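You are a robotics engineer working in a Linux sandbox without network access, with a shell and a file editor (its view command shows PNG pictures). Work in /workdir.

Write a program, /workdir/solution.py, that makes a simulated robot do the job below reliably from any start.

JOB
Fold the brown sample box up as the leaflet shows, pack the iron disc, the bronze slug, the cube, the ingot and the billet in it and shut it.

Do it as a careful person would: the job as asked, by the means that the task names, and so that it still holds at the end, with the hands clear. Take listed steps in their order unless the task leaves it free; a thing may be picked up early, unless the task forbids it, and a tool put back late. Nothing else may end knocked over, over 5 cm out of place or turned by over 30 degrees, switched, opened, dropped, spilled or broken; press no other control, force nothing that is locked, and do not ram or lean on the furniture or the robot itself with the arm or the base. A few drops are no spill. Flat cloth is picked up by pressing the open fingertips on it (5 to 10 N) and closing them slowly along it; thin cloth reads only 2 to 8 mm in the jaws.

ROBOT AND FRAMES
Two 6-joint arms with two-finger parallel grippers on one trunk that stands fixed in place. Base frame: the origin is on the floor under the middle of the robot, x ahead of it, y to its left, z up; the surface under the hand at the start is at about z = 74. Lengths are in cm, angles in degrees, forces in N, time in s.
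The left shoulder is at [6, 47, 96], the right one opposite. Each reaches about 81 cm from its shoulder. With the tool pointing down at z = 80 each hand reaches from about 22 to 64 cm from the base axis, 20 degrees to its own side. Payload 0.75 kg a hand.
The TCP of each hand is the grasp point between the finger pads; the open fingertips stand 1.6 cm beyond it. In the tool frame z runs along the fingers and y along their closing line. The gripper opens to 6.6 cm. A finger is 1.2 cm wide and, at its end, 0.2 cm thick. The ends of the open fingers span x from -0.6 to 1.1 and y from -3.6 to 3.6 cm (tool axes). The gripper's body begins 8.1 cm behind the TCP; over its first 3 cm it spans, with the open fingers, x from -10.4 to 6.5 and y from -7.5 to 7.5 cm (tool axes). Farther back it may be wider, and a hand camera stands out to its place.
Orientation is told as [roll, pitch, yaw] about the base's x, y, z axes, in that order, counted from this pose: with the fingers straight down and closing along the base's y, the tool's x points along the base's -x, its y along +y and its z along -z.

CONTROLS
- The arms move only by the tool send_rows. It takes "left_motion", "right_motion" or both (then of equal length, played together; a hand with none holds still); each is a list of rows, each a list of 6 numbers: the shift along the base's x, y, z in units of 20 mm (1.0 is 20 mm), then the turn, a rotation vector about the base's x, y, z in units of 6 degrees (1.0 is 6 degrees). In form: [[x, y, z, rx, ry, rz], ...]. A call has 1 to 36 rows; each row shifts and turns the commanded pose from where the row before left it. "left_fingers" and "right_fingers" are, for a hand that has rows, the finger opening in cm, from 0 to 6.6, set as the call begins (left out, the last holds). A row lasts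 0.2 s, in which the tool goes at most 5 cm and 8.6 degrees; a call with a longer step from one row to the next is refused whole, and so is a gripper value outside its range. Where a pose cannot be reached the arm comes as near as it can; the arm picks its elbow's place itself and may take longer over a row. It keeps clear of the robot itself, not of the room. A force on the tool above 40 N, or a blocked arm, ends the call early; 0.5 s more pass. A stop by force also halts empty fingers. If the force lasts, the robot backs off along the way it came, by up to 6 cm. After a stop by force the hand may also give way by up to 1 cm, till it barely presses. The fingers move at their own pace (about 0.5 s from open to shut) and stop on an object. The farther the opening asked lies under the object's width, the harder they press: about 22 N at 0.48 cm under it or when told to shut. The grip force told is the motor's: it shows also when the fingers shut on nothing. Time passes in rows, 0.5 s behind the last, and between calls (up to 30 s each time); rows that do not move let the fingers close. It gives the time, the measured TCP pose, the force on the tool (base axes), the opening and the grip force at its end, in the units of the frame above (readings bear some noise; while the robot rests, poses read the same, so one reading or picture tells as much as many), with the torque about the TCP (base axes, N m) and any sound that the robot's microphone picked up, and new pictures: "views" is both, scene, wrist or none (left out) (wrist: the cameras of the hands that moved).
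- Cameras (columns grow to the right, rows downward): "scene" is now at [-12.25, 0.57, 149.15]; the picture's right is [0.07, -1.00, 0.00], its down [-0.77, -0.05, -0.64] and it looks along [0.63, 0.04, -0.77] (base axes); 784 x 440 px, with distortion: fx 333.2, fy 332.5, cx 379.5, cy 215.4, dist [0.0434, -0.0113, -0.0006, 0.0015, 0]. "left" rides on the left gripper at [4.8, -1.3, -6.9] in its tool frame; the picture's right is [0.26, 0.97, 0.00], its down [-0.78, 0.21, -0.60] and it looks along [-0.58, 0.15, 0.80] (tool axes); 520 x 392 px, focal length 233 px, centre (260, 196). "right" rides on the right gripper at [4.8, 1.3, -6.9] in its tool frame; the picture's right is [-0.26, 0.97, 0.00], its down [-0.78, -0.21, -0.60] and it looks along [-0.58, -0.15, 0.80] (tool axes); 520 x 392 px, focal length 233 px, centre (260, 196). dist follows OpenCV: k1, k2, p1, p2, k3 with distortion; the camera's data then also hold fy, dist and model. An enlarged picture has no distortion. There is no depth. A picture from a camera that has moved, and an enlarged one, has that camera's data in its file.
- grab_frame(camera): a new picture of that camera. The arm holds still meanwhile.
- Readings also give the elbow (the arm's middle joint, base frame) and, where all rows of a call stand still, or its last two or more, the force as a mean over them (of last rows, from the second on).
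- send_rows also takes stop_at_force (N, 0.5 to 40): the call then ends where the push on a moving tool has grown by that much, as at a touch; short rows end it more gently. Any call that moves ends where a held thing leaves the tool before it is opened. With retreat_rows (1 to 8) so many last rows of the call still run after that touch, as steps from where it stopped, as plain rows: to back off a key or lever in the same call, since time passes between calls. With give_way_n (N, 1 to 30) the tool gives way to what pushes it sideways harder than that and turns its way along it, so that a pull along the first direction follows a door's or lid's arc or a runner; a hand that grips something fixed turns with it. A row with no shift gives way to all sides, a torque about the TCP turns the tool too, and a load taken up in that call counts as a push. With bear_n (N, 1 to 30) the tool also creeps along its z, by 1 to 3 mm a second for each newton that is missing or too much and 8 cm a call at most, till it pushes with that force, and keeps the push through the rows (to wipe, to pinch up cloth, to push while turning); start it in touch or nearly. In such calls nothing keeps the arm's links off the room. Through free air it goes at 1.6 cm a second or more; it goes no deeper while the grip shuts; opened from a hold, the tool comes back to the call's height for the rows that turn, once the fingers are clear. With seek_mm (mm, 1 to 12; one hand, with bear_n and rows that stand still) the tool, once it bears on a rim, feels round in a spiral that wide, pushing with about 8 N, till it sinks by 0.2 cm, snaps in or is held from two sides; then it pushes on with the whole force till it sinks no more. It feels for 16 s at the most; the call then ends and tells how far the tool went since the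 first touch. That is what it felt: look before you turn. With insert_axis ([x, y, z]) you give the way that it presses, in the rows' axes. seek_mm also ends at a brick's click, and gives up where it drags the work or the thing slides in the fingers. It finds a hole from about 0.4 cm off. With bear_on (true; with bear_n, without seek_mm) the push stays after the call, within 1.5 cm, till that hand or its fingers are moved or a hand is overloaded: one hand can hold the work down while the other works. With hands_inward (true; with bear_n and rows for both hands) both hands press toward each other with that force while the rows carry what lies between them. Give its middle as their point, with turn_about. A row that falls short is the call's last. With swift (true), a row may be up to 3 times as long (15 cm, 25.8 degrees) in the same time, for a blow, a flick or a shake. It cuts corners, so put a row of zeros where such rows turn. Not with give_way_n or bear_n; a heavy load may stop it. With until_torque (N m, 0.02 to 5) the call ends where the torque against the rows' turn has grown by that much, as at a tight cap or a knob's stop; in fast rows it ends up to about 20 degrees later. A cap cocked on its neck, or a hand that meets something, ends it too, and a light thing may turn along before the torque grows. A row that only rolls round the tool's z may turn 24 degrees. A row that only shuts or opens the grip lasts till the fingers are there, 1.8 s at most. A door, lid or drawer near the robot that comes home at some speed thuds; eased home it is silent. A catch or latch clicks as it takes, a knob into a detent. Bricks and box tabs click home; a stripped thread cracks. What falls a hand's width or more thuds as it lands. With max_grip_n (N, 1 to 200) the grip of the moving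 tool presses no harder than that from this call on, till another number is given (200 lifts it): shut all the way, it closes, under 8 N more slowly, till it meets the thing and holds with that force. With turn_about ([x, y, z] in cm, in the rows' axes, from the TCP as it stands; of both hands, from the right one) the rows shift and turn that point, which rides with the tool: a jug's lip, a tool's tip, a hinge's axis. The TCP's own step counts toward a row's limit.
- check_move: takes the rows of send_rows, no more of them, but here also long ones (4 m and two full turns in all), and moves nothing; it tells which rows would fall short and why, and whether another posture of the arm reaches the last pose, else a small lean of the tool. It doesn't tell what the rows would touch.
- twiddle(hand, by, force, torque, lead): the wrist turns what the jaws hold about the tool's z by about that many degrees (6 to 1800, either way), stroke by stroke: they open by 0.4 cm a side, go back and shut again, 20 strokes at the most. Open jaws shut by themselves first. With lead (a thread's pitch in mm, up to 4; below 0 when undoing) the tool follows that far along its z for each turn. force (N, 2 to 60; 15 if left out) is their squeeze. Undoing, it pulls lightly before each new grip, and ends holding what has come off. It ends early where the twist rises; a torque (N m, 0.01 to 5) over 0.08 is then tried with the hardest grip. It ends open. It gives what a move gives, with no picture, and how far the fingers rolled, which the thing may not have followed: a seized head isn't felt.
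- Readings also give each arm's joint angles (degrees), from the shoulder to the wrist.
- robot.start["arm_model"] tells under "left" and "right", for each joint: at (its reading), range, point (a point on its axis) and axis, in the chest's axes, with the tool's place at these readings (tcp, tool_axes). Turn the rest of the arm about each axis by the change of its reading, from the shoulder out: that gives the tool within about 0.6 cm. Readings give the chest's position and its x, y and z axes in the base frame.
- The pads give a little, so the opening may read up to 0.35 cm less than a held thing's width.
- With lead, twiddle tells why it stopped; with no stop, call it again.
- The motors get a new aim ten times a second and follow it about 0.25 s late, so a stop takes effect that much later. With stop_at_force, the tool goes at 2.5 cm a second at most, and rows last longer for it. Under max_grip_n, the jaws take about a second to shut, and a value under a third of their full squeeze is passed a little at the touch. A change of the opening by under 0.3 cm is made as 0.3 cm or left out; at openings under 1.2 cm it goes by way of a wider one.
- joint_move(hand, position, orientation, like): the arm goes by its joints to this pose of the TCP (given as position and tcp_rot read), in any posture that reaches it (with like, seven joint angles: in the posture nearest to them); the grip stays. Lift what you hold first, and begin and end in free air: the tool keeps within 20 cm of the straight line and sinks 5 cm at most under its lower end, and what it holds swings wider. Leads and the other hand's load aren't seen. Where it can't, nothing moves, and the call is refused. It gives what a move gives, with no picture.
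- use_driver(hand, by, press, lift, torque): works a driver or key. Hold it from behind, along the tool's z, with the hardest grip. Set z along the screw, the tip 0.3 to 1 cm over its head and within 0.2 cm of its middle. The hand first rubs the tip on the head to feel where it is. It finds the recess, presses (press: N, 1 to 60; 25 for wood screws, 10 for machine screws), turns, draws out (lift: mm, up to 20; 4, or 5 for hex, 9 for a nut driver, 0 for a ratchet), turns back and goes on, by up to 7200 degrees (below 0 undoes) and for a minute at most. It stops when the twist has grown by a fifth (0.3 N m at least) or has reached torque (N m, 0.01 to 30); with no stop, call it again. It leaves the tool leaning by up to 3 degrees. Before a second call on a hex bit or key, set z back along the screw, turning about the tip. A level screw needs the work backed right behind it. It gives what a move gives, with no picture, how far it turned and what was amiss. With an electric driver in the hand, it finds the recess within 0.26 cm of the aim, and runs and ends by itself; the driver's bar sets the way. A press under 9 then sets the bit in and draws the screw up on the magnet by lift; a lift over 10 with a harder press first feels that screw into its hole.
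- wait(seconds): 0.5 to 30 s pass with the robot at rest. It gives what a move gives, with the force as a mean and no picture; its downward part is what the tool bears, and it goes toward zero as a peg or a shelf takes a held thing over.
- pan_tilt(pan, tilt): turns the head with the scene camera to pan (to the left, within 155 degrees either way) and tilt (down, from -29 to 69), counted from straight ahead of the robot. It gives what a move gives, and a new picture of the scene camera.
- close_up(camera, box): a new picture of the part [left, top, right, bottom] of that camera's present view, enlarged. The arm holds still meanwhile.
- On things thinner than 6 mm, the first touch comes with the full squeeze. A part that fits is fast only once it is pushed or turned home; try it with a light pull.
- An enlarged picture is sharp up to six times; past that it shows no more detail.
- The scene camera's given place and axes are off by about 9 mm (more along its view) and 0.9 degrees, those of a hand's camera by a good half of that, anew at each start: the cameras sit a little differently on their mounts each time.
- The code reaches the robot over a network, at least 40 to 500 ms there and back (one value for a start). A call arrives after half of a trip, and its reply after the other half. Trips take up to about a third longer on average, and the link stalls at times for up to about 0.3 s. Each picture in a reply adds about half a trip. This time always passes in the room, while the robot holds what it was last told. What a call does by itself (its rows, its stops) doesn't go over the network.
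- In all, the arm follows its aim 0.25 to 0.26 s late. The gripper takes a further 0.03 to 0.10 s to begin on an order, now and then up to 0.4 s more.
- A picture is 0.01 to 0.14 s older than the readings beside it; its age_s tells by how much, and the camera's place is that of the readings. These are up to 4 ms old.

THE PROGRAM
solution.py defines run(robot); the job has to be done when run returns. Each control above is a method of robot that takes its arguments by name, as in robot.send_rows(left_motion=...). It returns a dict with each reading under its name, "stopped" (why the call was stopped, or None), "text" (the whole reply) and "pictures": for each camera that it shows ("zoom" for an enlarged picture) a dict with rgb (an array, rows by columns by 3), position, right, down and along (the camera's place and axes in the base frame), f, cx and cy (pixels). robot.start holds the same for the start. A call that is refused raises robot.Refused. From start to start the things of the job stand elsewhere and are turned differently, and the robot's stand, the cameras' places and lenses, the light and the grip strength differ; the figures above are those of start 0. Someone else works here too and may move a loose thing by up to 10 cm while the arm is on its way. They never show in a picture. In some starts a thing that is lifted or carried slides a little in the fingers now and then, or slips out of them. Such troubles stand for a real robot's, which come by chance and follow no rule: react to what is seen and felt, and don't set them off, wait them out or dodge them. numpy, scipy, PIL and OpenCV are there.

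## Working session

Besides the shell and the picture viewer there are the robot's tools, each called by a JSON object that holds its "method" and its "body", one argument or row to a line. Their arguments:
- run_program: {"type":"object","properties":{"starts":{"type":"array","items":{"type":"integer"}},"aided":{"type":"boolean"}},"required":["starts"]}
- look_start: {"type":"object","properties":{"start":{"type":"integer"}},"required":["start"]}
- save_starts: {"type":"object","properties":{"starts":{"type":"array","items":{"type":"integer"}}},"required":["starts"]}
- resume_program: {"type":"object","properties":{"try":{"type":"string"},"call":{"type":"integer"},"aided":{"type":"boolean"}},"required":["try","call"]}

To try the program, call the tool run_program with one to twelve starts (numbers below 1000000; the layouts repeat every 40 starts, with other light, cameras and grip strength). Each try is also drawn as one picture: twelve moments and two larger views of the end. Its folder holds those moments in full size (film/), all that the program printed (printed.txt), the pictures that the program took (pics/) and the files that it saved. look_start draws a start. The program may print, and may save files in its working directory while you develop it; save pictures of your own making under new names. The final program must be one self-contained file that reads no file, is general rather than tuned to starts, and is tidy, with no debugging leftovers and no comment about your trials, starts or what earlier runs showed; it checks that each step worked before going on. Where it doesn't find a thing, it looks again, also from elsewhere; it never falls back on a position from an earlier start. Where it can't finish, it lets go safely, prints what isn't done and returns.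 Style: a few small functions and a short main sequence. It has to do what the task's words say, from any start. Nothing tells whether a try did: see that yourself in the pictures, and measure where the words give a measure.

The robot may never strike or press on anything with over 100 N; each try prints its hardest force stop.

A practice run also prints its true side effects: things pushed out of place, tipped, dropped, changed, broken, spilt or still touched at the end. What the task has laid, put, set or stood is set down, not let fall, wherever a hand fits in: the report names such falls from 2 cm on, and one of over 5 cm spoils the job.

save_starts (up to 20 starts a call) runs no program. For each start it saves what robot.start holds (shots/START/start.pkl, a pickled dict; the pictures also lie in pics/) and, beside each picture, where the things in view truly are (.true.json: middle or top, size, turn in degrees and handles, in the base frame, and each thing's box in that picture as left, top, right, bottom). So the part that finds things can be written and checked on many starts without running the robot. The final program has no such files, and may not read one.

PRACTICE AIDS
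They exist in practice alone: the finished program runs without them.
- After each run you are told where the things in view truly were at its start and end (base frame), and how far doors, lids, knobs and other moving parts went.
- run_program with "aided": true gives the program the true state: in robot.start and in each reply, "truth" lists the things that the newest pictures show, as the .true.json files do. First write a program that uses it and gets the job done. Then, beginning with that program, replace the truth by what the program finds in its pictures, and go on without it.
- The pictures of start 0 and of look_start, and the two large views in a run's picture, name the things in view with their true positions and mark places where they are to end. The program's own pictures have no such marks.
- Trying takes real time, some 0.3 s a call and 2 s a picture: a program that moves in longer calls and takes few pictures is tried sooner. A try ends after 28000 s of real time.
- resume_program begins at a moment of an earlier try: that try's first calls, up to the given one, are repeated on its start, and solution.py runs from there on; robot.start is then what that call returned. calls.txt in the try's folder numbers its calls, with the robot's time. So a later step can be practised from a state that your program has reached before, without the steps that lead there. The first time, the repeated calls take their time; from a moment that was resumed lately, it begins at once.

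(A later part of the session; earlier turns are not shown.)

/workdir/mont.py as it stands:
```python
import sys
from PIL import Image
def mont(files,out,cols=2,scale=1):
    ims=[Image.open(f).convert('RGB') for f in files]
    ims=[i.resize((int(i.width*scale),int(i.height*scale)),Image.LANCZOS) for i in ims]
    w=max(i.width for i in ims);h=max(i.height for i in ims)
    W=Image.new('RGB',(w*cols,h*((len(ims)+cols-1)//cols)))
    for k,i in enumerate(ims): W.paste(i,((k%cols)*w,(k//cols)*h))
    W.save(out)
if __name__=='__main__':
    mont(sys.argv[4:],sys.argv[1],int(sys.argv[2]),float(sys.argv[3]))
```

```bash
cd /workdir && python3 mont.py pics/m1.png 3 0.66 $(for i in 8 9 10 11 12 13 14 15 16 17 18 19; do echo shots/$i/pics/000_scene.png; done)
cat > geo.py <<'E'
import json,numpy as np,collections
acc=collections.defaultdict(lambda:collections.defaultdict(list))
for s in range(20):
    th={}
    for c in ('scene','left','right'):
        for t in json.load(open(f'shots/{s}/pics/000_{c}.true.json'))['things']:
            th[t['name']]=t
    b=th['brown sample box']; c=np.array(b['centre']); a=np.radians(b['yaw'])
    R=np.array([[np.cos(a),-np.sin(a),0],[np.sin(a),np.cos(a),0],[0,0,1]])
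    for n,t in th.items():
        if 'pivot' in t:
            acc[n]['c'].append(R.T@(t['centre']-c)); acc[n]['p'].append(R.T@(t['pivot']-c)); acc[n]['a'].append(R.T@t['axis'])
            if 'handles' in t: acc[n]['h'].append(R.T@(t['handles'][0]-c))
        elif 'top' in t: acc[n]['c'].append(R.T@(t['top']-c))
for n,d in acc.items():
    print(n[17:],len(d['c']),{k:np.round(np.mean(v,0),2).tolist() for k,v in d.items()})
E
python3 geo.py
```

```text
inside 20 {'c': [0.01, 0.17, 0.2]}
inner wall 16 {'c': [-0.03, -15.56, 0.0], 'p': [-0.04, -13.34, 0.0], 'a': [-1.0, 0.0, 0.0], 'h': [-0.03, -16.97, 0.0]}
right side 19 {'c': [11.42, -0.03, 0.0], 'p': [9.16, -0.02, 0.0], 'a': [-0.0, -1.0, 0.0]}
right front ear 19 {'c': [11.4, -10.69, 0.0], 'p': [11.47, -7.84, 0.0], 'a': [-1.0, 0.0, 0.0], 'h': [10.95, -12.93, 0.0]}
wall top 19 {'c': [-0.01, -13.02, 0.0], 'p': [-0.01, -12.66, 0.0], 'a': [-1.0, 0.0, 0.0]}
front wall 20 {'c': [0.01, -10.44, 0.0], 'p': [-0.01, -8.16, 0.0], 'a': [-1.0, 0.0, 0.0]}
right back ear 12 {'c': [11.42, 10.36, 0.0], 'p': [11.51, 7.8, 0.0], 'a': [1.0, -0.0, 0.0], 'h': [11.01, 12.25, 0.0]}
back wall 19 {'c': [0.02, 10.42, 0.0], 'p': [0.02, 8.16, 0.0], 'a': [1.0, -0.0, 0.0]}
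left side 12 {'c': [-11.42, -0.01, 0.0], 'p': [-9.14, -0.01, 0.0], 'a': [0.0, 1.0, 0.0]}
left front ear 10 {'c': [-11.43, -10.65, 0.0], 'p': [-11.48, -7.81, 0.0], 'a': [-1.0, 0.0, 0.0], 'h': [-10.5, -12.89, 0.0]}
right lid wing 5 {'c': [10.5, 20.6, 0.0], 'p': [8.8, 20.29, 0.0], 'a': [-0.0, -1.0, 0.0], 'h': [11.67, 21.59, 0.0]}
lid 4 {'c': [0.1, 20.32, 0.0], 'p': [0.08, 12.66, 0.0], 'a': [1.0, -0.0, 0.0]}
left back ear 3 {'c': [-11.39, 10.39, 0.0], 'p': [-11.47, 7.83, 0.0], 'a': [1.0, 0.0, 0.0], 'h': [-10.48, 12.29, 0.0]}
lid flap 1 {'c': [-0.18, 29.86, 0.0], 'p': [-0.13, 27.96, 0.0], 'a': [1.0, 0.01, 0.0], 'h': [-0.17, 30.9, 0.0]}
```

View /workdir/pics/m1.png

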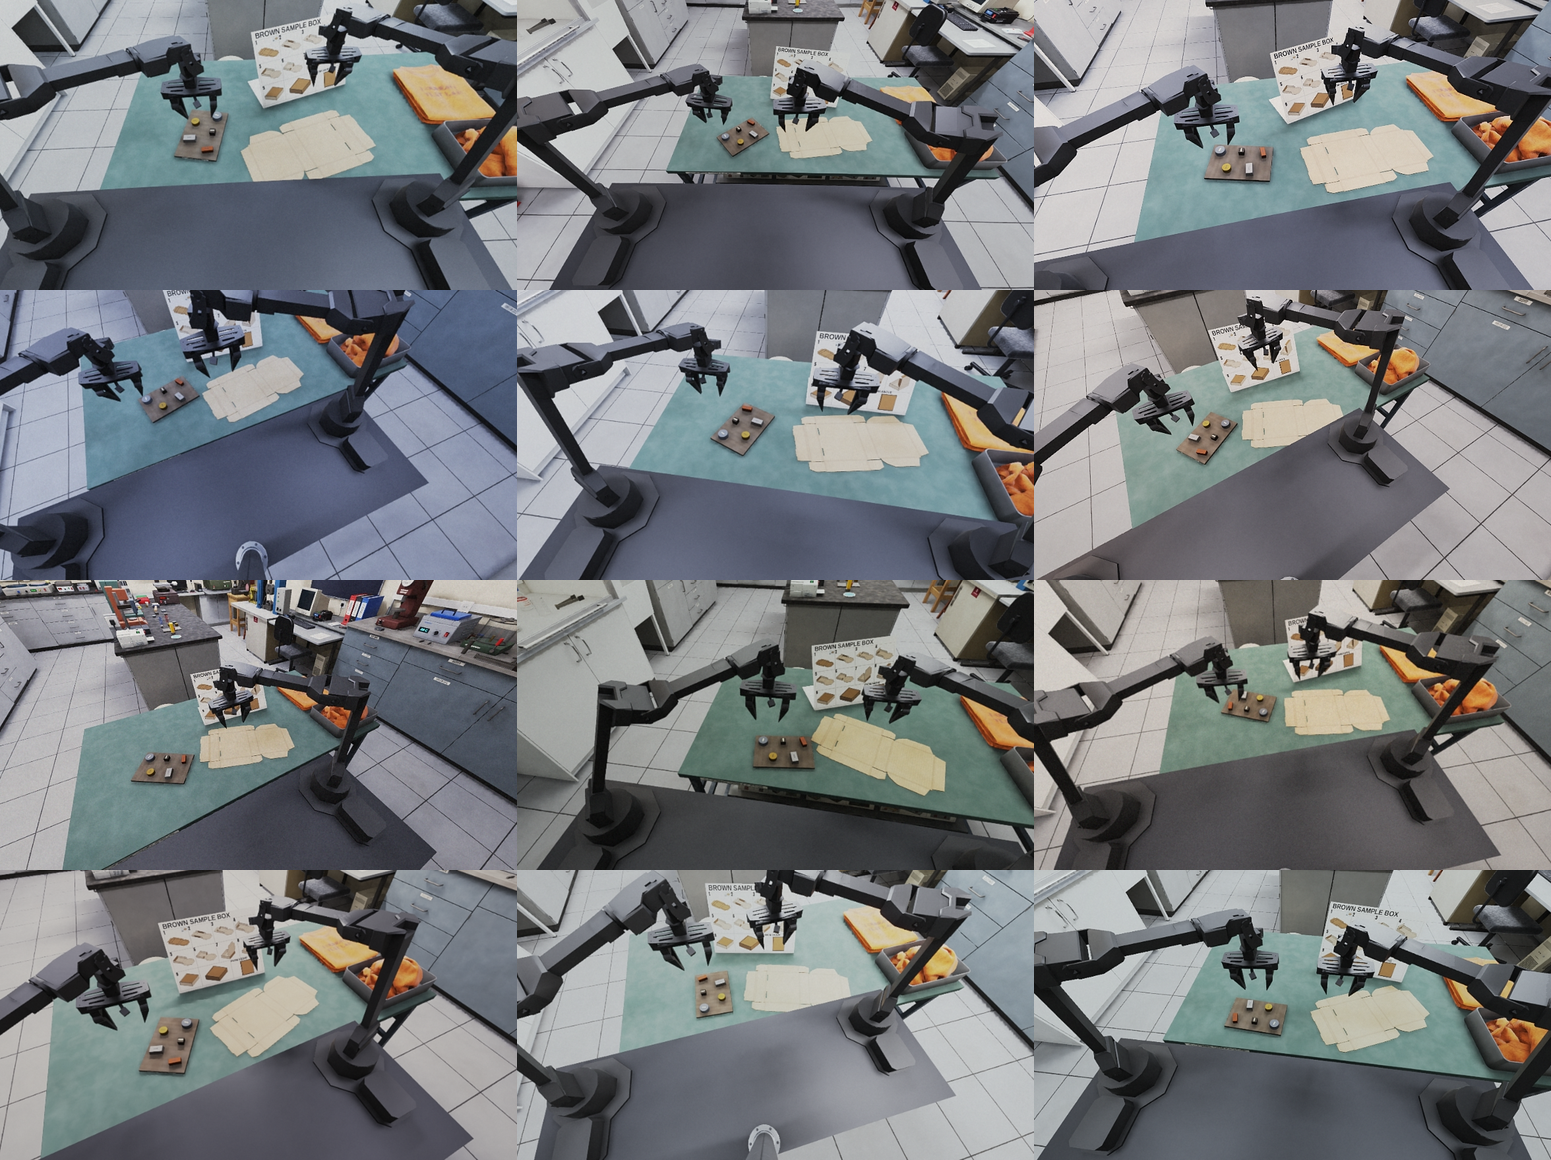

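```bash
cd /workdir && pip list 2>/dev/null | head -40; cat runs/002_start0/pics/007_zoom.json; cat > rect.py <<'E'
import json,numpy as np,cv2
from scipy.optimize import least_squares
from scipy.spatial.transform import Rotation as Ro
im=cv2.imread('runs/002_start0/pics/007_zoom.png'); c=json.load(open('runs/002_start0/pics/007_zoom.json'))
a=np.radians(-179.3); R=np.array([[np.cos(a),-np.sin(a),0],[np.sin(a),np.cos(a),0],[0,0,1]]); o=np.array([40.3,-19.9,74.27])
outs=[]
for k in (8,9):
    im=cv2.imread(f'runs/002_start0/pics/00{k}_zoom.png'); c=json.load(open(f'runs/002_start0/pics/00{k}_zoom.json'))
    S=28
    ys=np.arange(-21,35,1/S); xs=np.arange(-16,16,1/S)
    Y,X=np.meshgrid(ys,xs)
    P=np.stack([X,Y,0*X],-1)@R.T+o-c['position']
    u=c['f']*(P@c['right'])/(P@c['along'])+c['cx']; v=c['f']*(P@c['down'])/(P@c['along'])+c['cy']
    outs.append(cv2.remap(im,u.astype('f'),v.astype('f'),cv2.INTER_CUBIC))
o=outs[0].copy(); m=Y>10; o[m]=outs[1][m]
cv2.imwrite('pics/rect.png',o)
E
python3 rect.py
```

```text
{"position": [-12.25, 0.56, 149.15], "right": [0.0666, -0.9978, 0.0], "down": [-0.7702, -0.0514, -0.6357], "along": [0.6343, 0.0423, -0.7719], "f": 1213.0, "cx": -38.2, "cy": 95.8, "age_s": 0.04}
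```

View /workdir/pics/rect.png

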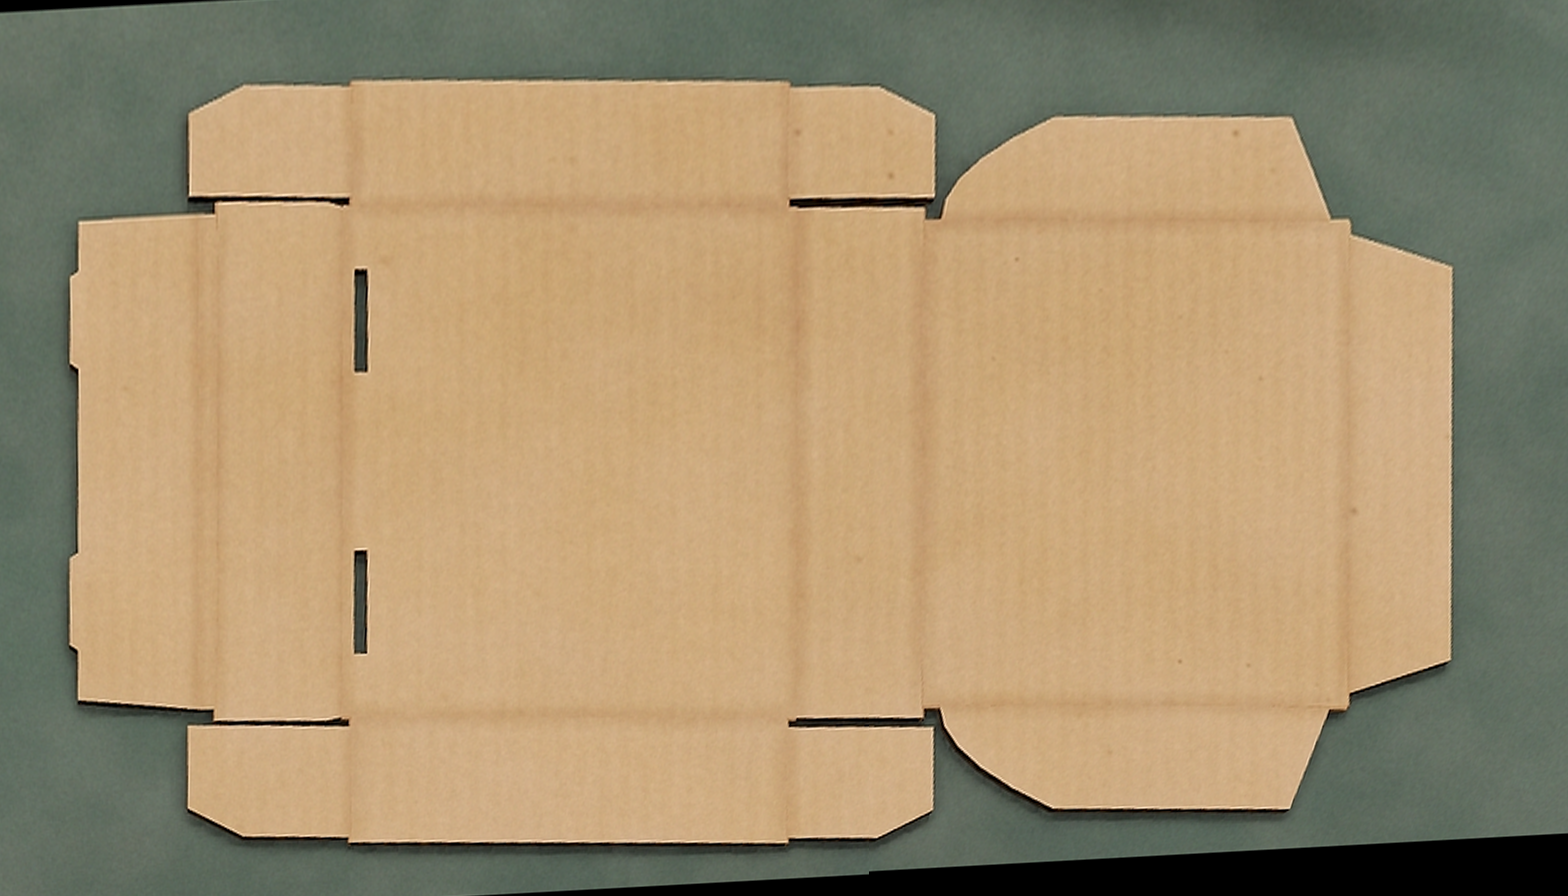

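```bash
cd /workdir
cat > solution.py <<'E'
import numpy as np, os, sys, time
def P(r,t):
    print(t,r['time_s'],r['right_position'],r['right_tcp_rot'],r['right_ft_force'],r['right_gripper_width'],r['stopped'])
def run(robot):
    print(os.getcwd(), os.path.exists('/workdir/mont.py'), [k for k in dir(robot) if k[0]!='_'])
    P(robot.start,'start')
    r=robot.send_rows(right_motion=[[0.6,-0.2,-1.2,0,0,0]]*10); P(r,'down 12,-4,-24')
    for i in range(3):
        r=robot.send_rows(right_motion=[[0]*6]); P(r,'zero')
    for i in range(5):
        r=robot.send_rows(right_motion=[[0.05,0,0,0,0,0]]); P(r,'+1mm x')
    for i in range(5):
        r=robot.send_rows(right_motion=[[-0.05,0,0,0,0,0]]); P(r,'-1mm x')
    for i in range(5):
        r=robot.send_rows(right_motion=[[0,0.1,0,0,0,0]]); P(r,'+2mm y')
    for i in range(5):
        r=robot.send_rows(right_motion=[[0,0,0.1,0,0,0]]); P(r,'+2mm z')
    r=robot.send_rows(right_motion=[[0]*6],views='both'); P(r,'zero')
    print({k:v for k,v in r.items() if k not in('pictures','truth','text')})
    for i in range(10):
        r=robot.send_rows(right_motion=[[0,0,-0.5,0,0,0]]); P(r,'-10mm z')
    r=robot.send_rows(right_motion=[[0]*6],views='both'); P(r,'zero')
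    for i in range(3):
        r=robot.send_rows(right_motion=[[0]*6]); P(r,'zero')
    r=robot.send_rows(right_motion=[[-0.5,0.5,0,0,0,0]]*5,views='both'); P(r,'drag -5,5')
    r=robot.send_rows(right_motion=[[0,0,0.5,0,0,0]]*8,right_fingers=0,views='both'); P(r,'up 8')
    print(robot.check_move(left_motion=[[5,-20,-10,0,0,0]]))
E
```

```text
(no output)
```

{"method": "run_program", "body": {
  "starts": [0],
  "aided": true
}}

```text
start 0: the program ran to its end; ended at 40 s after 42 calls; force stops 0; side effects: none; picture: runs/003_start0/film.png
truly, at the start (base frame, cm): brown sample box middle [40.3, -19.9, 74.1], turned -179.0 degrees; iron disc middle [47.8, 10.4, 75.9], turned -101.0 degrees; brown sample box inside top [40.3, -20.1, 74.3], turned -179.0 degrees; bronze slug middle [43.4, 18.3, 75.9], turned -94.0 degrees; cube middle [39.4, 10.2, 76.0], turned -87.0 degrees; ingot middle [35.0, 18.1, 75.9], turned -80.0 degrees; billet middle [31.0, 10.0, 75.9], turned -73.0 degrees; round robin board middle [39.2, 14.2, 74.5], turned -89.0 degrees; brown sample box inner wall middle [40.1, -4.4, 74.1], turned to 0.0 degrees (shut 90.0, open 0.0); brown sample box right side middle [28.9, -20.1, 74.1], turned to 0.0 degrees (shut 90.0, open 0.0); brown sample box right front ear middle [28.7, -9.4, 74.1], turned to -0.0 degrees (shut 90.0, open 0.0); brown sample box wall top middle [40.1, -6.9, 74.1], turned to -0.0 degrees (shut 90.0, open 0.0); brown sample box front wall middle [40.1, -9.5, 74.1], turned to -0.0 degrees (shut 90.0, open 0.0); brown sample box right back ear middle [29.0, -30.5, 74.1], turned to 0.0 degrees (shut 90.0, open 0.0); brown sample box back wall middle [40.4, -30.4, 74.1], turned to -0.0 degrees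 (shut 90.0, open 0.0); brown sample box left side middle [51.7, -19.8, 74.1], turned to 0.0 degrees (shut 90.0, open 0.0)
truly, at the end (base frame, cm): brown sample box middle [35.7, -12.8, 74.2], turned -174.0 degrees; iron disc middle [47.8, 10.4, 75.9], turned -101.0 degrees; brown sample box inside top [35.7, -12.9, 74.3], turned -174.0 degrees; bronze slug middle [43.4, 18.3, 75.9], turned -94.0 degrees; cube middle [39.4, 10.2, 76.0], turned -87.0 degrees; ingot middle [35.0, 18.1, 75.9], turned -80.0 degrees; billet middle [31.0, 10.0, 75.9], turned -73.0 degrees; brown sample box back wall middle [36.8, -23.1, 74.2], turned to -0.0 degrees (shut 90.0, open 0.0); brown sample box left side middle [47.0, -11.6, 74.2], turned to 0.1 degrees (shut 90.0, open 0.0); brown sample box left back ear middle [48.1, -21.9, 74.2], turned to 0.1 degrees (shut 90.0, open 0.0); brown sample box front wall middle [34.6, -2.4, 74.2], turned to 0.0 degrees (shut 90.0, open 0.0); brown sample box right side middle [24.3, -14.0, 74.2], turned to 0.1 degrees (shut 90.0, open 0.0); brown sample box right back ear middle [25.5, -24.3, 74.2], turned to 0.2 degrees (shut 90.0, open 0.0); brown sample box wall top middle [34.3, 0.2, 74.2], turned to -0.0 degrees (shut 90.0, open 0.0); brown sample box left front ear middle [45.9, -0.9, 74.2], turned to -0.0 degrees (shut 90.0, open 0.0); brown sample box lid middle [37.9, -33.0, 74.1], turned to 0.0 degrees (shut 90.0, open 0.0)
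truly, parts that move: brown sample box inner wall turns from 90 (shut) to 0 (open) degrees: 0 at the start, 0 to 0 on the way, -0 at the end; brown sample box right side turns from 90 (shut) to 0 (open) degrees: 0 at the start, 0 to 0.1 on the way, 0.1 at the end; brown sample box right front ear turns from 90 (shut) to 0 (open) degrees: -0 at the start, -0 to -0 on the way, -0 at the end; brown sample box wall top turns from 90 (shut) to 0 (open) degrees: -0 at the start, -0 to -0 on the way, -0 at the end; brown sample box front wall turns from 90 (shut) to 0 (open) degrees: -0 at the start, -0 to 0.2 on the way, 0 at the end; brown sample box right back ear turns from 90 (shut) to 0 (open) degrees: 0 at the start, 0 to 0.2 on the way, 0.2 at the end; brown sample box back wall turns from 90 (shut) to 0 (open) degrees: -0 at the start, -0 to -0 on the way, -0 at the end; brown sample box left side turns from 90 (shut) to 0 (open) degrees: 0 at the start, 0 to 0.1 on the way, 0.1 at the end
8, 10.4, 75.9], 'size': [4.2, 4.2, 1.8], 'yaw': -101.0, 'tilt': 0, 'foot_top_z': [75.0, 76.8]}, {'name': 'brown sample box inside', 'top': [35.7, -12.9, 74.3], 'size': [15.6, 12.6], 'yaw': -174.0}, {'name': 'bronze slug', 'centre': [43.4, 18.3, 75.9], 'size': [3.2, 3.2, 1.8], 'yaw': -94.0, 'tilt': 0, 'foot_top_z': [75.0, 76.8]}, {'name': 'cube', 'centre': [39.4, 10.2, 76.0], 'size': [2.2, 2.2, 2.1], 'yaw': -87.0, 'tilt': 0, 'foot_top_z': [75.0, 77.1]}, {'name': 'ingot', 'centre': [35.0, 18.1, 75.9], 'size': [5.0, 2.8, 1.8], 'yaw': -80.0, 'tilt': 0, 'foot_top_z': [75.0, 76.8]}, {'name': 'billet', 'centre': [31.0, 10.0, 75.9], 'size': [4.2, 1.8, 1.8], 'yaw': -73.0, 'tilt': 0, 'foot_top_z': [75.0, 76.8]}, {'name': 'brown sample box back wall', 'centre': [36.8, -23.1, 74.2], 'moves': 'turns',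 'axis': [-0.99, -0.11, 0.0], 'pivot': [36.5, -20.9, 74.2], 'now': -0.0, 'shut_open': [90.0, 0.0]}, {'name': 'brown sample box left side', 'centre': [47.0, -11.6, 74.2], 'moves': 'turns', 'axis': [0.11, -0.99, 0.0], 'pivot': [44.8, -11.8, 74.2], 'now': 0.1, 'shut_open': [90.0, 0.0]}, {'name': 'brown sample box left back ear', 'centre': [48.1, -21.9, 74.2], 'handles': [[47.4, -23.9, 74.2]], 'moves': 'turns', 'axis': [-0.99, -0.11, 0.0], 'pivot': [47.9, -19.3, 74.2], 'now': 0.1, 'shut_open': [90.0, 0.0]}, {'name': 'brown sample box front wall', 'centre': [34.6, -2.4, 74.2], 'moves': 'turns', 'axis': [0.99, 0.11, 0.0], 'pivot': [34.8, -4.7, 74.1], 'now': 0.0, 'shut_open': [90.0, 0.0]}, {'name': 'brown sample box right side', 'centre': [24.3, -14.0, 74.2], 'moves': 'turns', 'axis': [-0.11, 0.99, 0.0], 'pivot': [26.6, -13.8, 74.2], 'now': 0.1, 'shut_open': [90.0, 0.0]}, {'name': 'brown sample box right back ear', 'centre': [25.5, -24.3, 74.2], 'handles': [[26.1, -26.2, 74.2]], 'moves': 'turns', 'axis': [-0.99, -0.11, 0.0], 'pivot': [25.1, -21.8, 74.2], 'now': 0.2, 'shut_open': [90.0, 0.0]}, {'name': 'brown sample box wall top', 'centre': [34.3, 0.2, 74.2], 'moves': 'turns', 'axis': [0.99, 0.11, 0.0], 'pivot': [34.3, -0.2, 74.2], 'now': -0.0, 'shut_open': [90.0, 0.0]}, {'name': 'brown sample box left front ear', 'centre': [45.9, -0.9, 74.2], 'handles': [[44.7, 1.2, 74.2]], 'moves': 'turns', 'axis': [0.99, 0.11, 0.0], 'pivot': [46.2, -3.8, 74.2], 'now': -0.0, 'shut_open': [90.0, 0.0]}, {'name': 'brown sample box lid', 'centre': [37.9, -33.0, 74.1], 'moves': 'turns', 'axis': [-0.99, -0.11, 0.0], 'pivot': [37.0, -25.4, 74.1], 'now': 0.0, 'shut_open': [90.0, 0.0]}], 'pictures': {}}
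```

```bash
cd /workdir && cut -c1-420 runs/003_start0/printed.txt; ls runs/003_start0/pics/*.png; P=runs/003_start0/pics; python3 mont.py pics/a.png 2 1 $P/*[1-9]_scene.png $P/*[1-9]_right.png
```

```text
/workdir/runs/003_start0 True ['Refused', 'start']
start 0.0 [31.54, -16.11, 106.83] [-0.5, 0.4, 0.1] [-0.1, 0.0, 0.1] 6.61 None
down 12,-4,-24 2.6 [42.96, -20.41, 83.2] [-0.4, 0.4, 0.3] [-3.3, -3.0, 1.1] 6.61 None
zero 3.5 [43.0, -20.42, 83.12] [-0.3, 0.4, 0.3] [-3.5, -2.1, 1.5] 6.61 None
zero 4.3 [43.02, -20.41, 83.12] [-0.3, 0.4, 0.3] [-3.5, -2.0, 0.9] 6.61 None
zero 5.2 [43.04, -20.4, 83.12] [-0.3, 0.3, 0.3] [-3.3, -2.1, 0.9] 6.61 None
+1mm x 6.1 [43.16, -20.43, 83.08] [-0.3, 0.3, 0.3] [-4.2, -2.9, 1.2] 6.61 None
+1mm x 6.9 [43.21, -20.42, 82.96] [-0.3, 0.4, 0.3] [-5.3, -2.7, -0.5] 6.61 None
+1mm x 7.8 [43.35, -20.42, 83.0] [-0.3, 0.3, 0.3] [-5.6, -3.4, -0.2] 6.61 None
+1mm x 8.7 [43.49, -20.32, 83.03] [-0.2, 0.2, 0.3] [-5.5, -3.1, 0.5] 6.61 None
+1mm x 9.5 [43.55, -20.35, 82.99] [-0.2, 0.2, 0.3] [-5.2, -2.8, 1.2] 6.61 None
-1mm x 10.4 [43.59, -20.34, 83.02] [-0.2, 0.2, 0.3] [-4.0, -3.6, 0.1] 6.61 None
-1mm x 11.2 [43.6, -20.34, 83.02] [-0.1, 0.2, 0.3] [-1.0, 0.0, 0.9] 6.61 None
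-1mm x 12.1 [43.59, -20.34, 83.0] [-0.2, 0.2, 0.3] [0.8, 0.3, 0.4] 6.61 None
-1mm x 13.0 [43.5, -20.39, 82.9] [-0.2, 0.3, 0.3] [2.0, 1.8, 0.5] 6.61 None
-1mm x 13.9 [43.47, -20.4, 82.88] [-0.3, 0.3, 0.3] [3.0, 0.4, 0.9] 6.61 None
+2mm y 14.7 [43.39, -20.27, 82.87] [-0.3, 0.4, 0.2] [1.9, 0.4, 0.4] 6.61 None
+2mm y 15.6 [43.27, -20.12, 82.9] [-0.3, 0.4, 0.3] [-2.0, -1.6, 0.3] 6.61 None
+2mm y 16.5 [43.19, -19.99, 82.89] [-0.3, 0.4, 0.3] [-3.3, -4.3, -0.3] 6.61 None
+2mm y 17.3 [43.28, -19.74, 83.05] [-0.1, 0.2, 0.3] [-5.9, -4.0, -0.8] 6.61 None
+2mm y 18.2 [43.2, -19.63, 82.99] [-0.1, 0.2, 0.3] [-4.5, -4.9, -0.1] 6.61 None
+2mm z 19.1 [43.23, -19.55, 83.04] [-0.2, 0.3, 0.3] [-4.6, -3.9, -1.6] 6.61 None
+2mm z 19.9 [43.12, -19.58, 83.06] [-0.4, 0.5, 0.3] [-4.8, -2.9, -0.7] 6.61 None
+2mm z 20.8 [43.06, -19.61, 83.08] [-0.5, 0.7, 0.3] [-3.2, -3.2, -1.8] 6.61 None
+2mm z 21.6 [43.07, -19.57, 83.18] [-0.5, 0.8, 0.3] [-4.5, -3.3, -0.8] 6.61 None
+2mm z 22.5 [43.04, -19.59, 83.22] [-0.6, 0.9, 0.3] [-3.5, -3.0, -1.2] 6.61 None
zero 23.4 [43.08, -19.57, 83.26] [-0.6, 0.9, 0.3] [-2.1, -1.5, -2.1] 6.61 None
{'stopped': None, 'time_s': 23.4, 'left_position': [32.52, 14.01, 100.25], 'left_tcp_rot': [0.5, 0.5, 0.0], 'left_ft_force': [-0.1, 0.3, 0.8], 'left_mean force': [0.42, -0.35, -0.3], 'left_torque': [0.03, -0.05, 0.0], 'left_gripper_width': 6.61, 'left_finger_force': 0.1, 'left_joint angles': [51.1, 13.5, 0.0, 83.4, 0.1, 83.9, 51.1], 'left_elbow': [14.01, 37.0, 123.81], 'right_position': [43.08, -19.57, 83.26], 'right
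-10mm z 24.4 [43.29, -19.39, 83.25] [-0.1, 0.2, 0.3] [-1.0, -0.8, 1.2] 6.61 None
-10mm z 25.3 [43.51, -19.25, 82.5] [0.1, -0.1, 0.3] [1.6, 0.1, 2.1] 6.61 None
-10mm z 26.2 [43.55, -19.19, 81.5] [0.2, -0.2, 0.3] [1.4, 0.7, 2.0] 6.61 None
-10mm z 27.0 [43.56, -19.19, 80.49] [0.1, -0.2, 0.3] [1.4, 0.3, 2.6] 6.61 None
-10mm z 27.9 [43.57, -19.19, 79.5] [0.1, -0.2, 0.3] [1.3, 0.9, 1.7] 6.61 None
-10mm z 28.8 [43.55, -19.21, 78.48] [0.1, -0.1, 0.3] [0.9, 1.0, 1.7] 6.61 None
-10mm z 29.6 [43.53, -19.2, 77.45] [0.1, -0.2, 0.3] [2.1, 0.9, 1.5] 6.61 None
-10mm z 30.5 [43.5, -19.22, 76.47] [0.2, -0.2, 0.4] [2.0, 1.2, 2.4] 6.61 None
-10mm z 31.4 [43.52, -19.19, 75.96] [0.2, -0.3, 0.2] [-1.1, -2.7, 15.0] 6.61 None
-10mm z 32.2 [43.64, -19.14, 75.95] [0.4, -0.6, -0.2] [-8.4, -5.7, 30.3] 6.61 None
zero 33.1 [43.66, -19.14, 75.95] [0.4, -0.7, -0.4] [-7.9, -6.1, 31.6] 6.61 None
zero 34.1 [43.68, -19.13, 75.95] [0.5, -0.7, -0.4] [-8.2, -5.3, 30.6] 6.61 None
zero 35.0 [43.69, -19.12, 75.95] [0.5, -0.8, -0.5] [-7.0, -5.3, 30.7] 6.61 None
zero 35.9 [43.69, -19.11, 75.96] [0.5, -0.8, -0.5] [-6.5, -5.0, 29.3] 6.61 None
drag -5,5 37.5 [40.42, -14.76, 76.02] [0.9, -2.4, 0.3] [8.5, -4.1, 20.7] 6.61 None
up 8 40.0 [37.86, -14.98, 80.11] [-1.7, 1.7, 0.1] [-0.2, -1.0, -3.1] 0.0 None
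{'stopped': None, 'text': 'left hand would fall short: row 1 (row 1: the arm is stretched; short by 26.6 cm and 0.0 degrees; no clear posture reaches the last pose from here)', 'left hand would fall short': 'row 1 (row 1: the arm is stretched; short by 26.6 cm and 0.0 degrees; no clear posture reaches the last pose from here)', 'truth': [{'name': 'brown sample box', 'centre': [35.7, -12.8, 74.2], 'size': [18.3, 16.3,
runs/003_start0/pics/000_left.png
runs/003_start0/pics/000_right.png
runs/003_start0/pics/000_scene.png
runs/003_start0/pics/029_right.png
runs/003_start0/pics/029_scene.png
runs/003_start0/pics/041_right.png
runs/003_start0/pics/041_scene.png
runs/003_start0/pics/045_right.png
runs/003_start0/pics/045_scene.png
runs/003_start0/pics/046_right.png
runs/003_start0/pics/046_scene.png
```

View /workdir/pics/a.png

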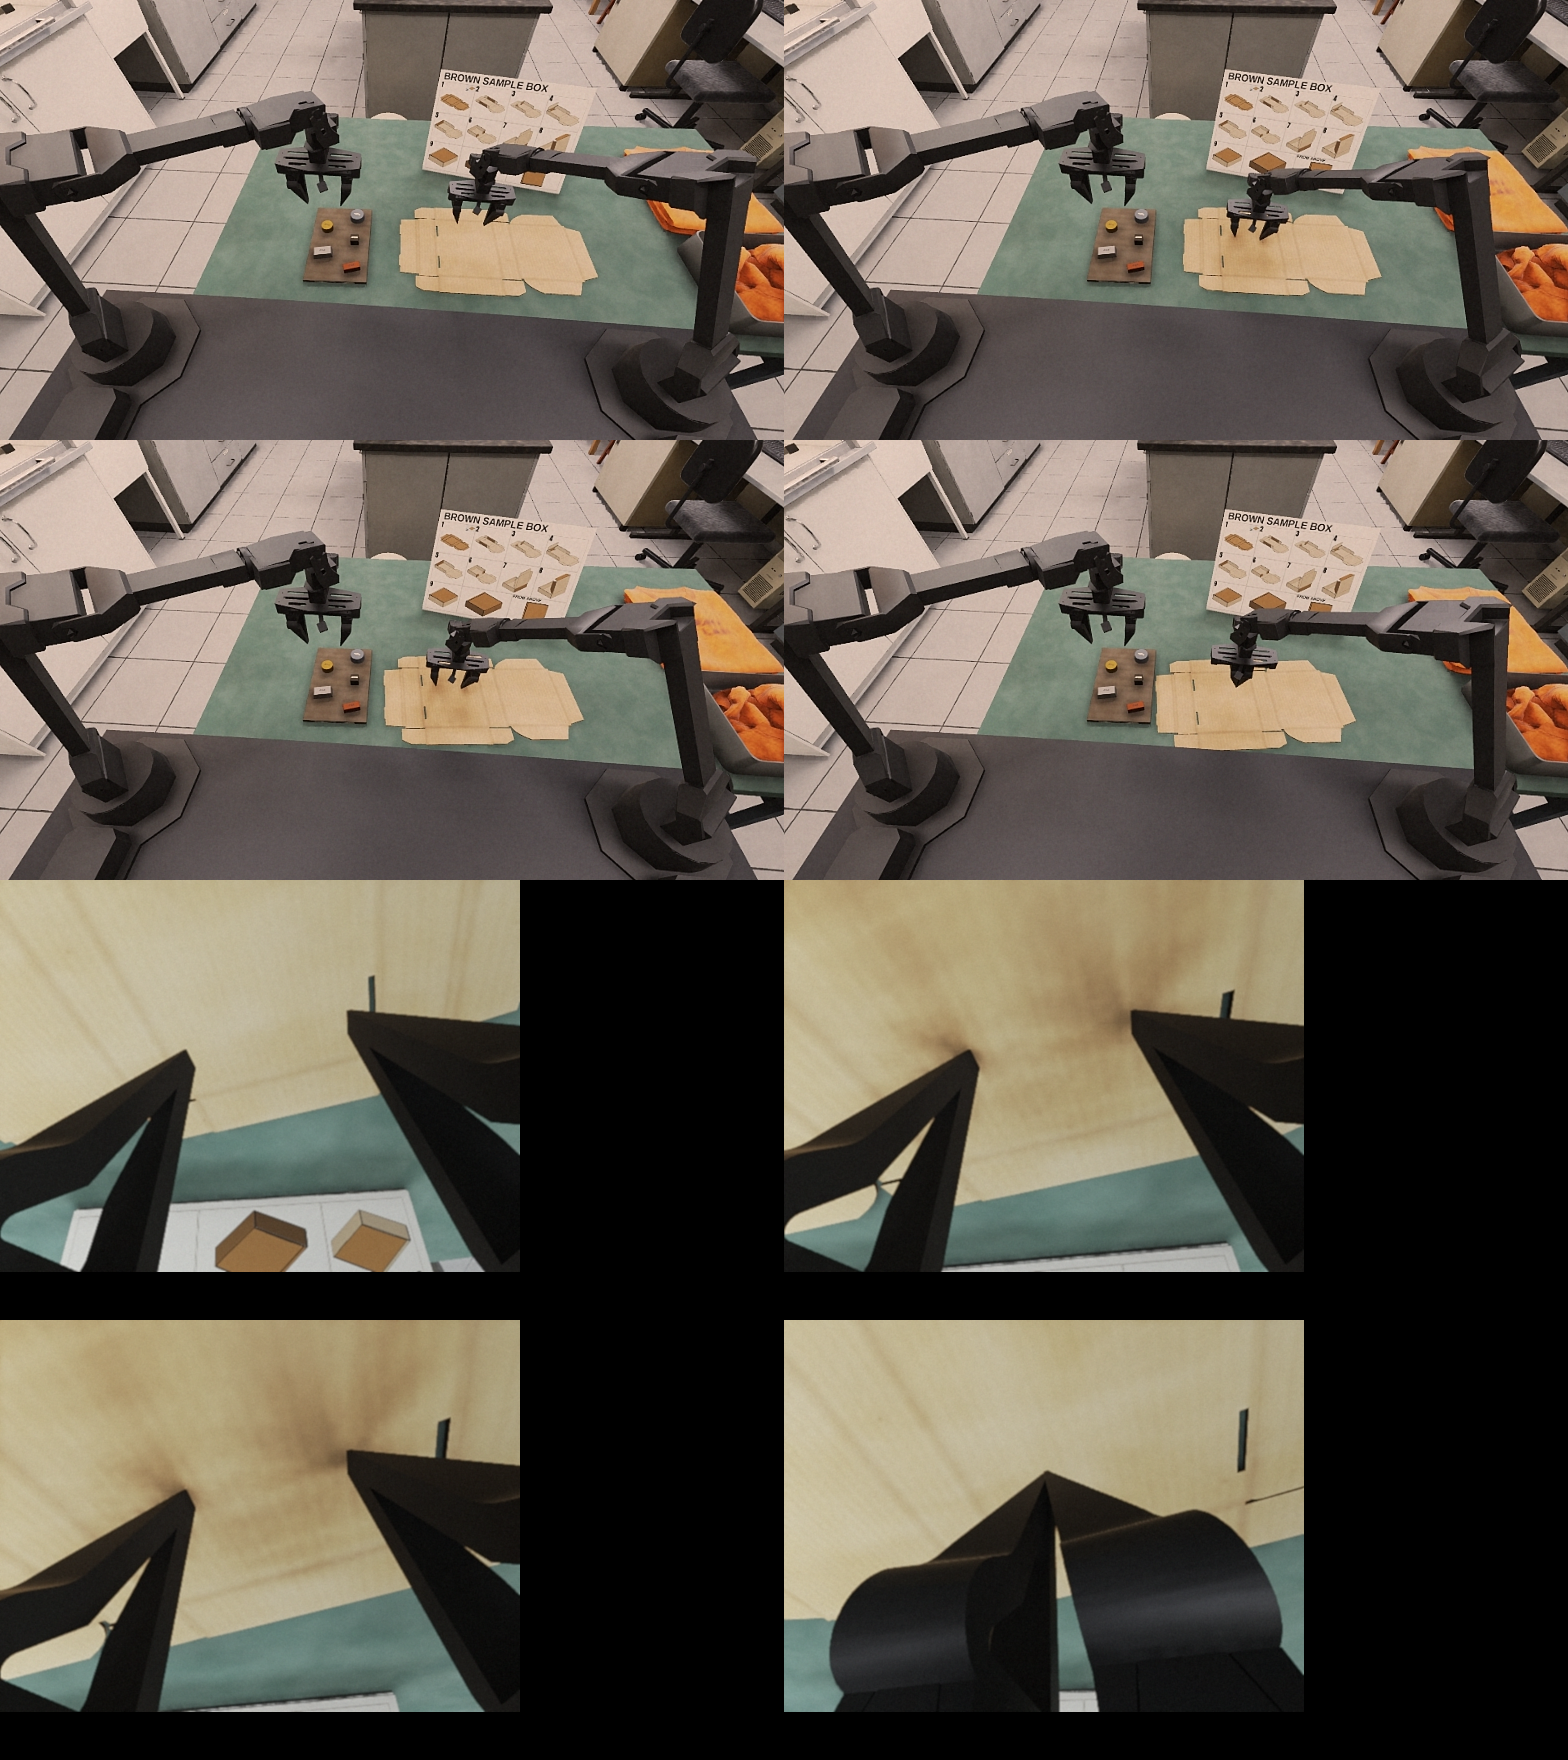

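```bash
mkdir -p /workdir/dev && cd /workdir && cat > dev/kin.py <<'E'
import numpy as np
from scipy.spatial.transform import Rotation as Rot
DOWN = np.diag([-1.0, 1.0, -1.0])
JOINTS = [0, 1, 3, 4, 5, 6]
def rot(axis, deg):
    a=np.asarray(axis,float); a=a/np.linalg.norm(a); t=np.radians(deg)
    K=np.array([[0,-a[2],a[1]],[a[2],0,-a[0]],[-a[1],a[0],0]])
    return np.eye(3)+np.sin(t)*K+(1-np.cos(t))*K@K
def rotvec(R): return Rot.from_matrix(R).as_rotvec()
def pose(p,R):
    T=np.eye(4); T[:3,:3]=R; T[:3,3]=p; return T
def read_pose(r,h):
    return pose(r[h+'_position'],Rot.from_euler('xyz',r[h+'_tcp_rot'],degrees=True).as_matrix()@DOWN)
class Kin:
    def __init__(s,start,h):
        m=start['arm_model'][h]; c=np.array(start['chest position'])
        s.q0=np.array(m['at'])[JOINTS]; s.lim=np.array(m['range'])[JOINTS]
        s.pt=np.array(m['point'])[JOINTS]+c; s.ax=np.array(m['axis'])[JOINTS]
        s.ax/=np.linalg.norm(s.ax,axis=1)[:,None]
        s.T0=pose(np.array(m['tcp'])+c,Rot.from_matrix(np.array(m['tool_axes']).T).as_matrix())
    def fk(s,q,full=False):
        T=np.eye(4); P=[];A=[]
        for p,a,d in zip(s.pt,s.ax,q-s.q0):
            P.append(T[:3,:3]@p+T[:3,3]); A.append(T[:3,:3]@a)
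            R=rot(a,d); T=T@pose(p-R@p,R)
        T=T@s.T0
        if not full: return T
        P=np.array(P);A=np.array(A)
        return T,np.vstack([np.cross(A,T[:3,3]-P).T,A.T]),P
    def ik(s,T,q,n=30):
        q=np.array(q,float); W=np.array([1,1,1,20,20,20.])
        for i in range(n):
            C,J,_=s.fk(q,True)
            e=np.r_[T[:3,3]-C[:3,3],rotvec(T[:3,:3]@C[:3,:3].T)]*W
            if np.abs(e).max()<2e-3: break
            J=J*W[:,None]
            d=np.degrees(np.linalg.solve(J.T@J+0.3*np.eye(6),J.T@e))
            q=np.clip(q+d*min(1,25/np.abs(d).max()),s.lim[:,0],s.lim[:,1])
        return q,np.linalg.norm(e)
def interp(A,B,t):
    return pose(A[:3,3]+(B[:3,3]-A[:3,3])*t,Rot.from_rotvec(rotvec(B[:3,:3]@A[:3,:3].T)*t).as_matrix()@A[:3,:3])
def row(A,B):
    return np.r_[(B[:3,3]-A[:3,3])/2,np.degrees(rotvec(B[:3,:3]@A[:3,:3].T))/6].tolist()
E
cat > solution.py <<'E'
import sys,pickle; sys.path.insert(0,'/workdir/dev')
from kin import *
def run(robot):
    rng=np.random.default_rng(1)
    H=('left','right'); K={h:Kin(robot.start,h) for h in H}
    cmd={h:read_pose(robot.start,h) for h in H}; log=[]
    def go(T,step=3,**kw):
        n=max(1,*[int(np.ceil(max(np.linalg.norm(T[h][:3,3]-cmd[h][:3,3])/step,np.degrees(np.linalg.norm(rotvec(T[h][:3,:3]@cmd[h][:3,:3].T)))/(2.5*step)))) for h in T])
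        n=min(n,36)
        r=robot.send_rows(**{h+'_motion':[row(interp(cmd[h],T[h],i/n),interp(cmd[h],T[h],(i+1)/n)) for i in range(n)] for h in T},**kw)
        cmd.update(T); log.append((dict(cmd),{k:v for k,v in r.items() if k not in('pictures','truth')},n)); return r
    for k in range(25):
        T={}
        for h,s in zip(H,(1,-1)):
            T[h]=pose([rng.uniform(28,45),s*rng.uniform(16,35),rng.uniform(86,98)],rot([np.cos(a:=rng.uniform(0,6.3)),np.sin(a),0],rng.uniform(0,35))@rot([0,0,1],rng.uniform(-50,50))@DOWN)
        go(T)
        for j in range(4):
            T={h:pose(T[h][:3,3]+rng.normal(0,1,3),Rot.from_rotvec(rng.normal(0,.04,3)).as_matrix()@T[h][:3,:3]) for h in H}
            go(T,step=0.7)
        go(T)
    pickle.dump(({k:v for k,v in robot.start.items() if k!='pictures'},log),open('log.pkl','wb'))
E
```

```text
(no output)
```

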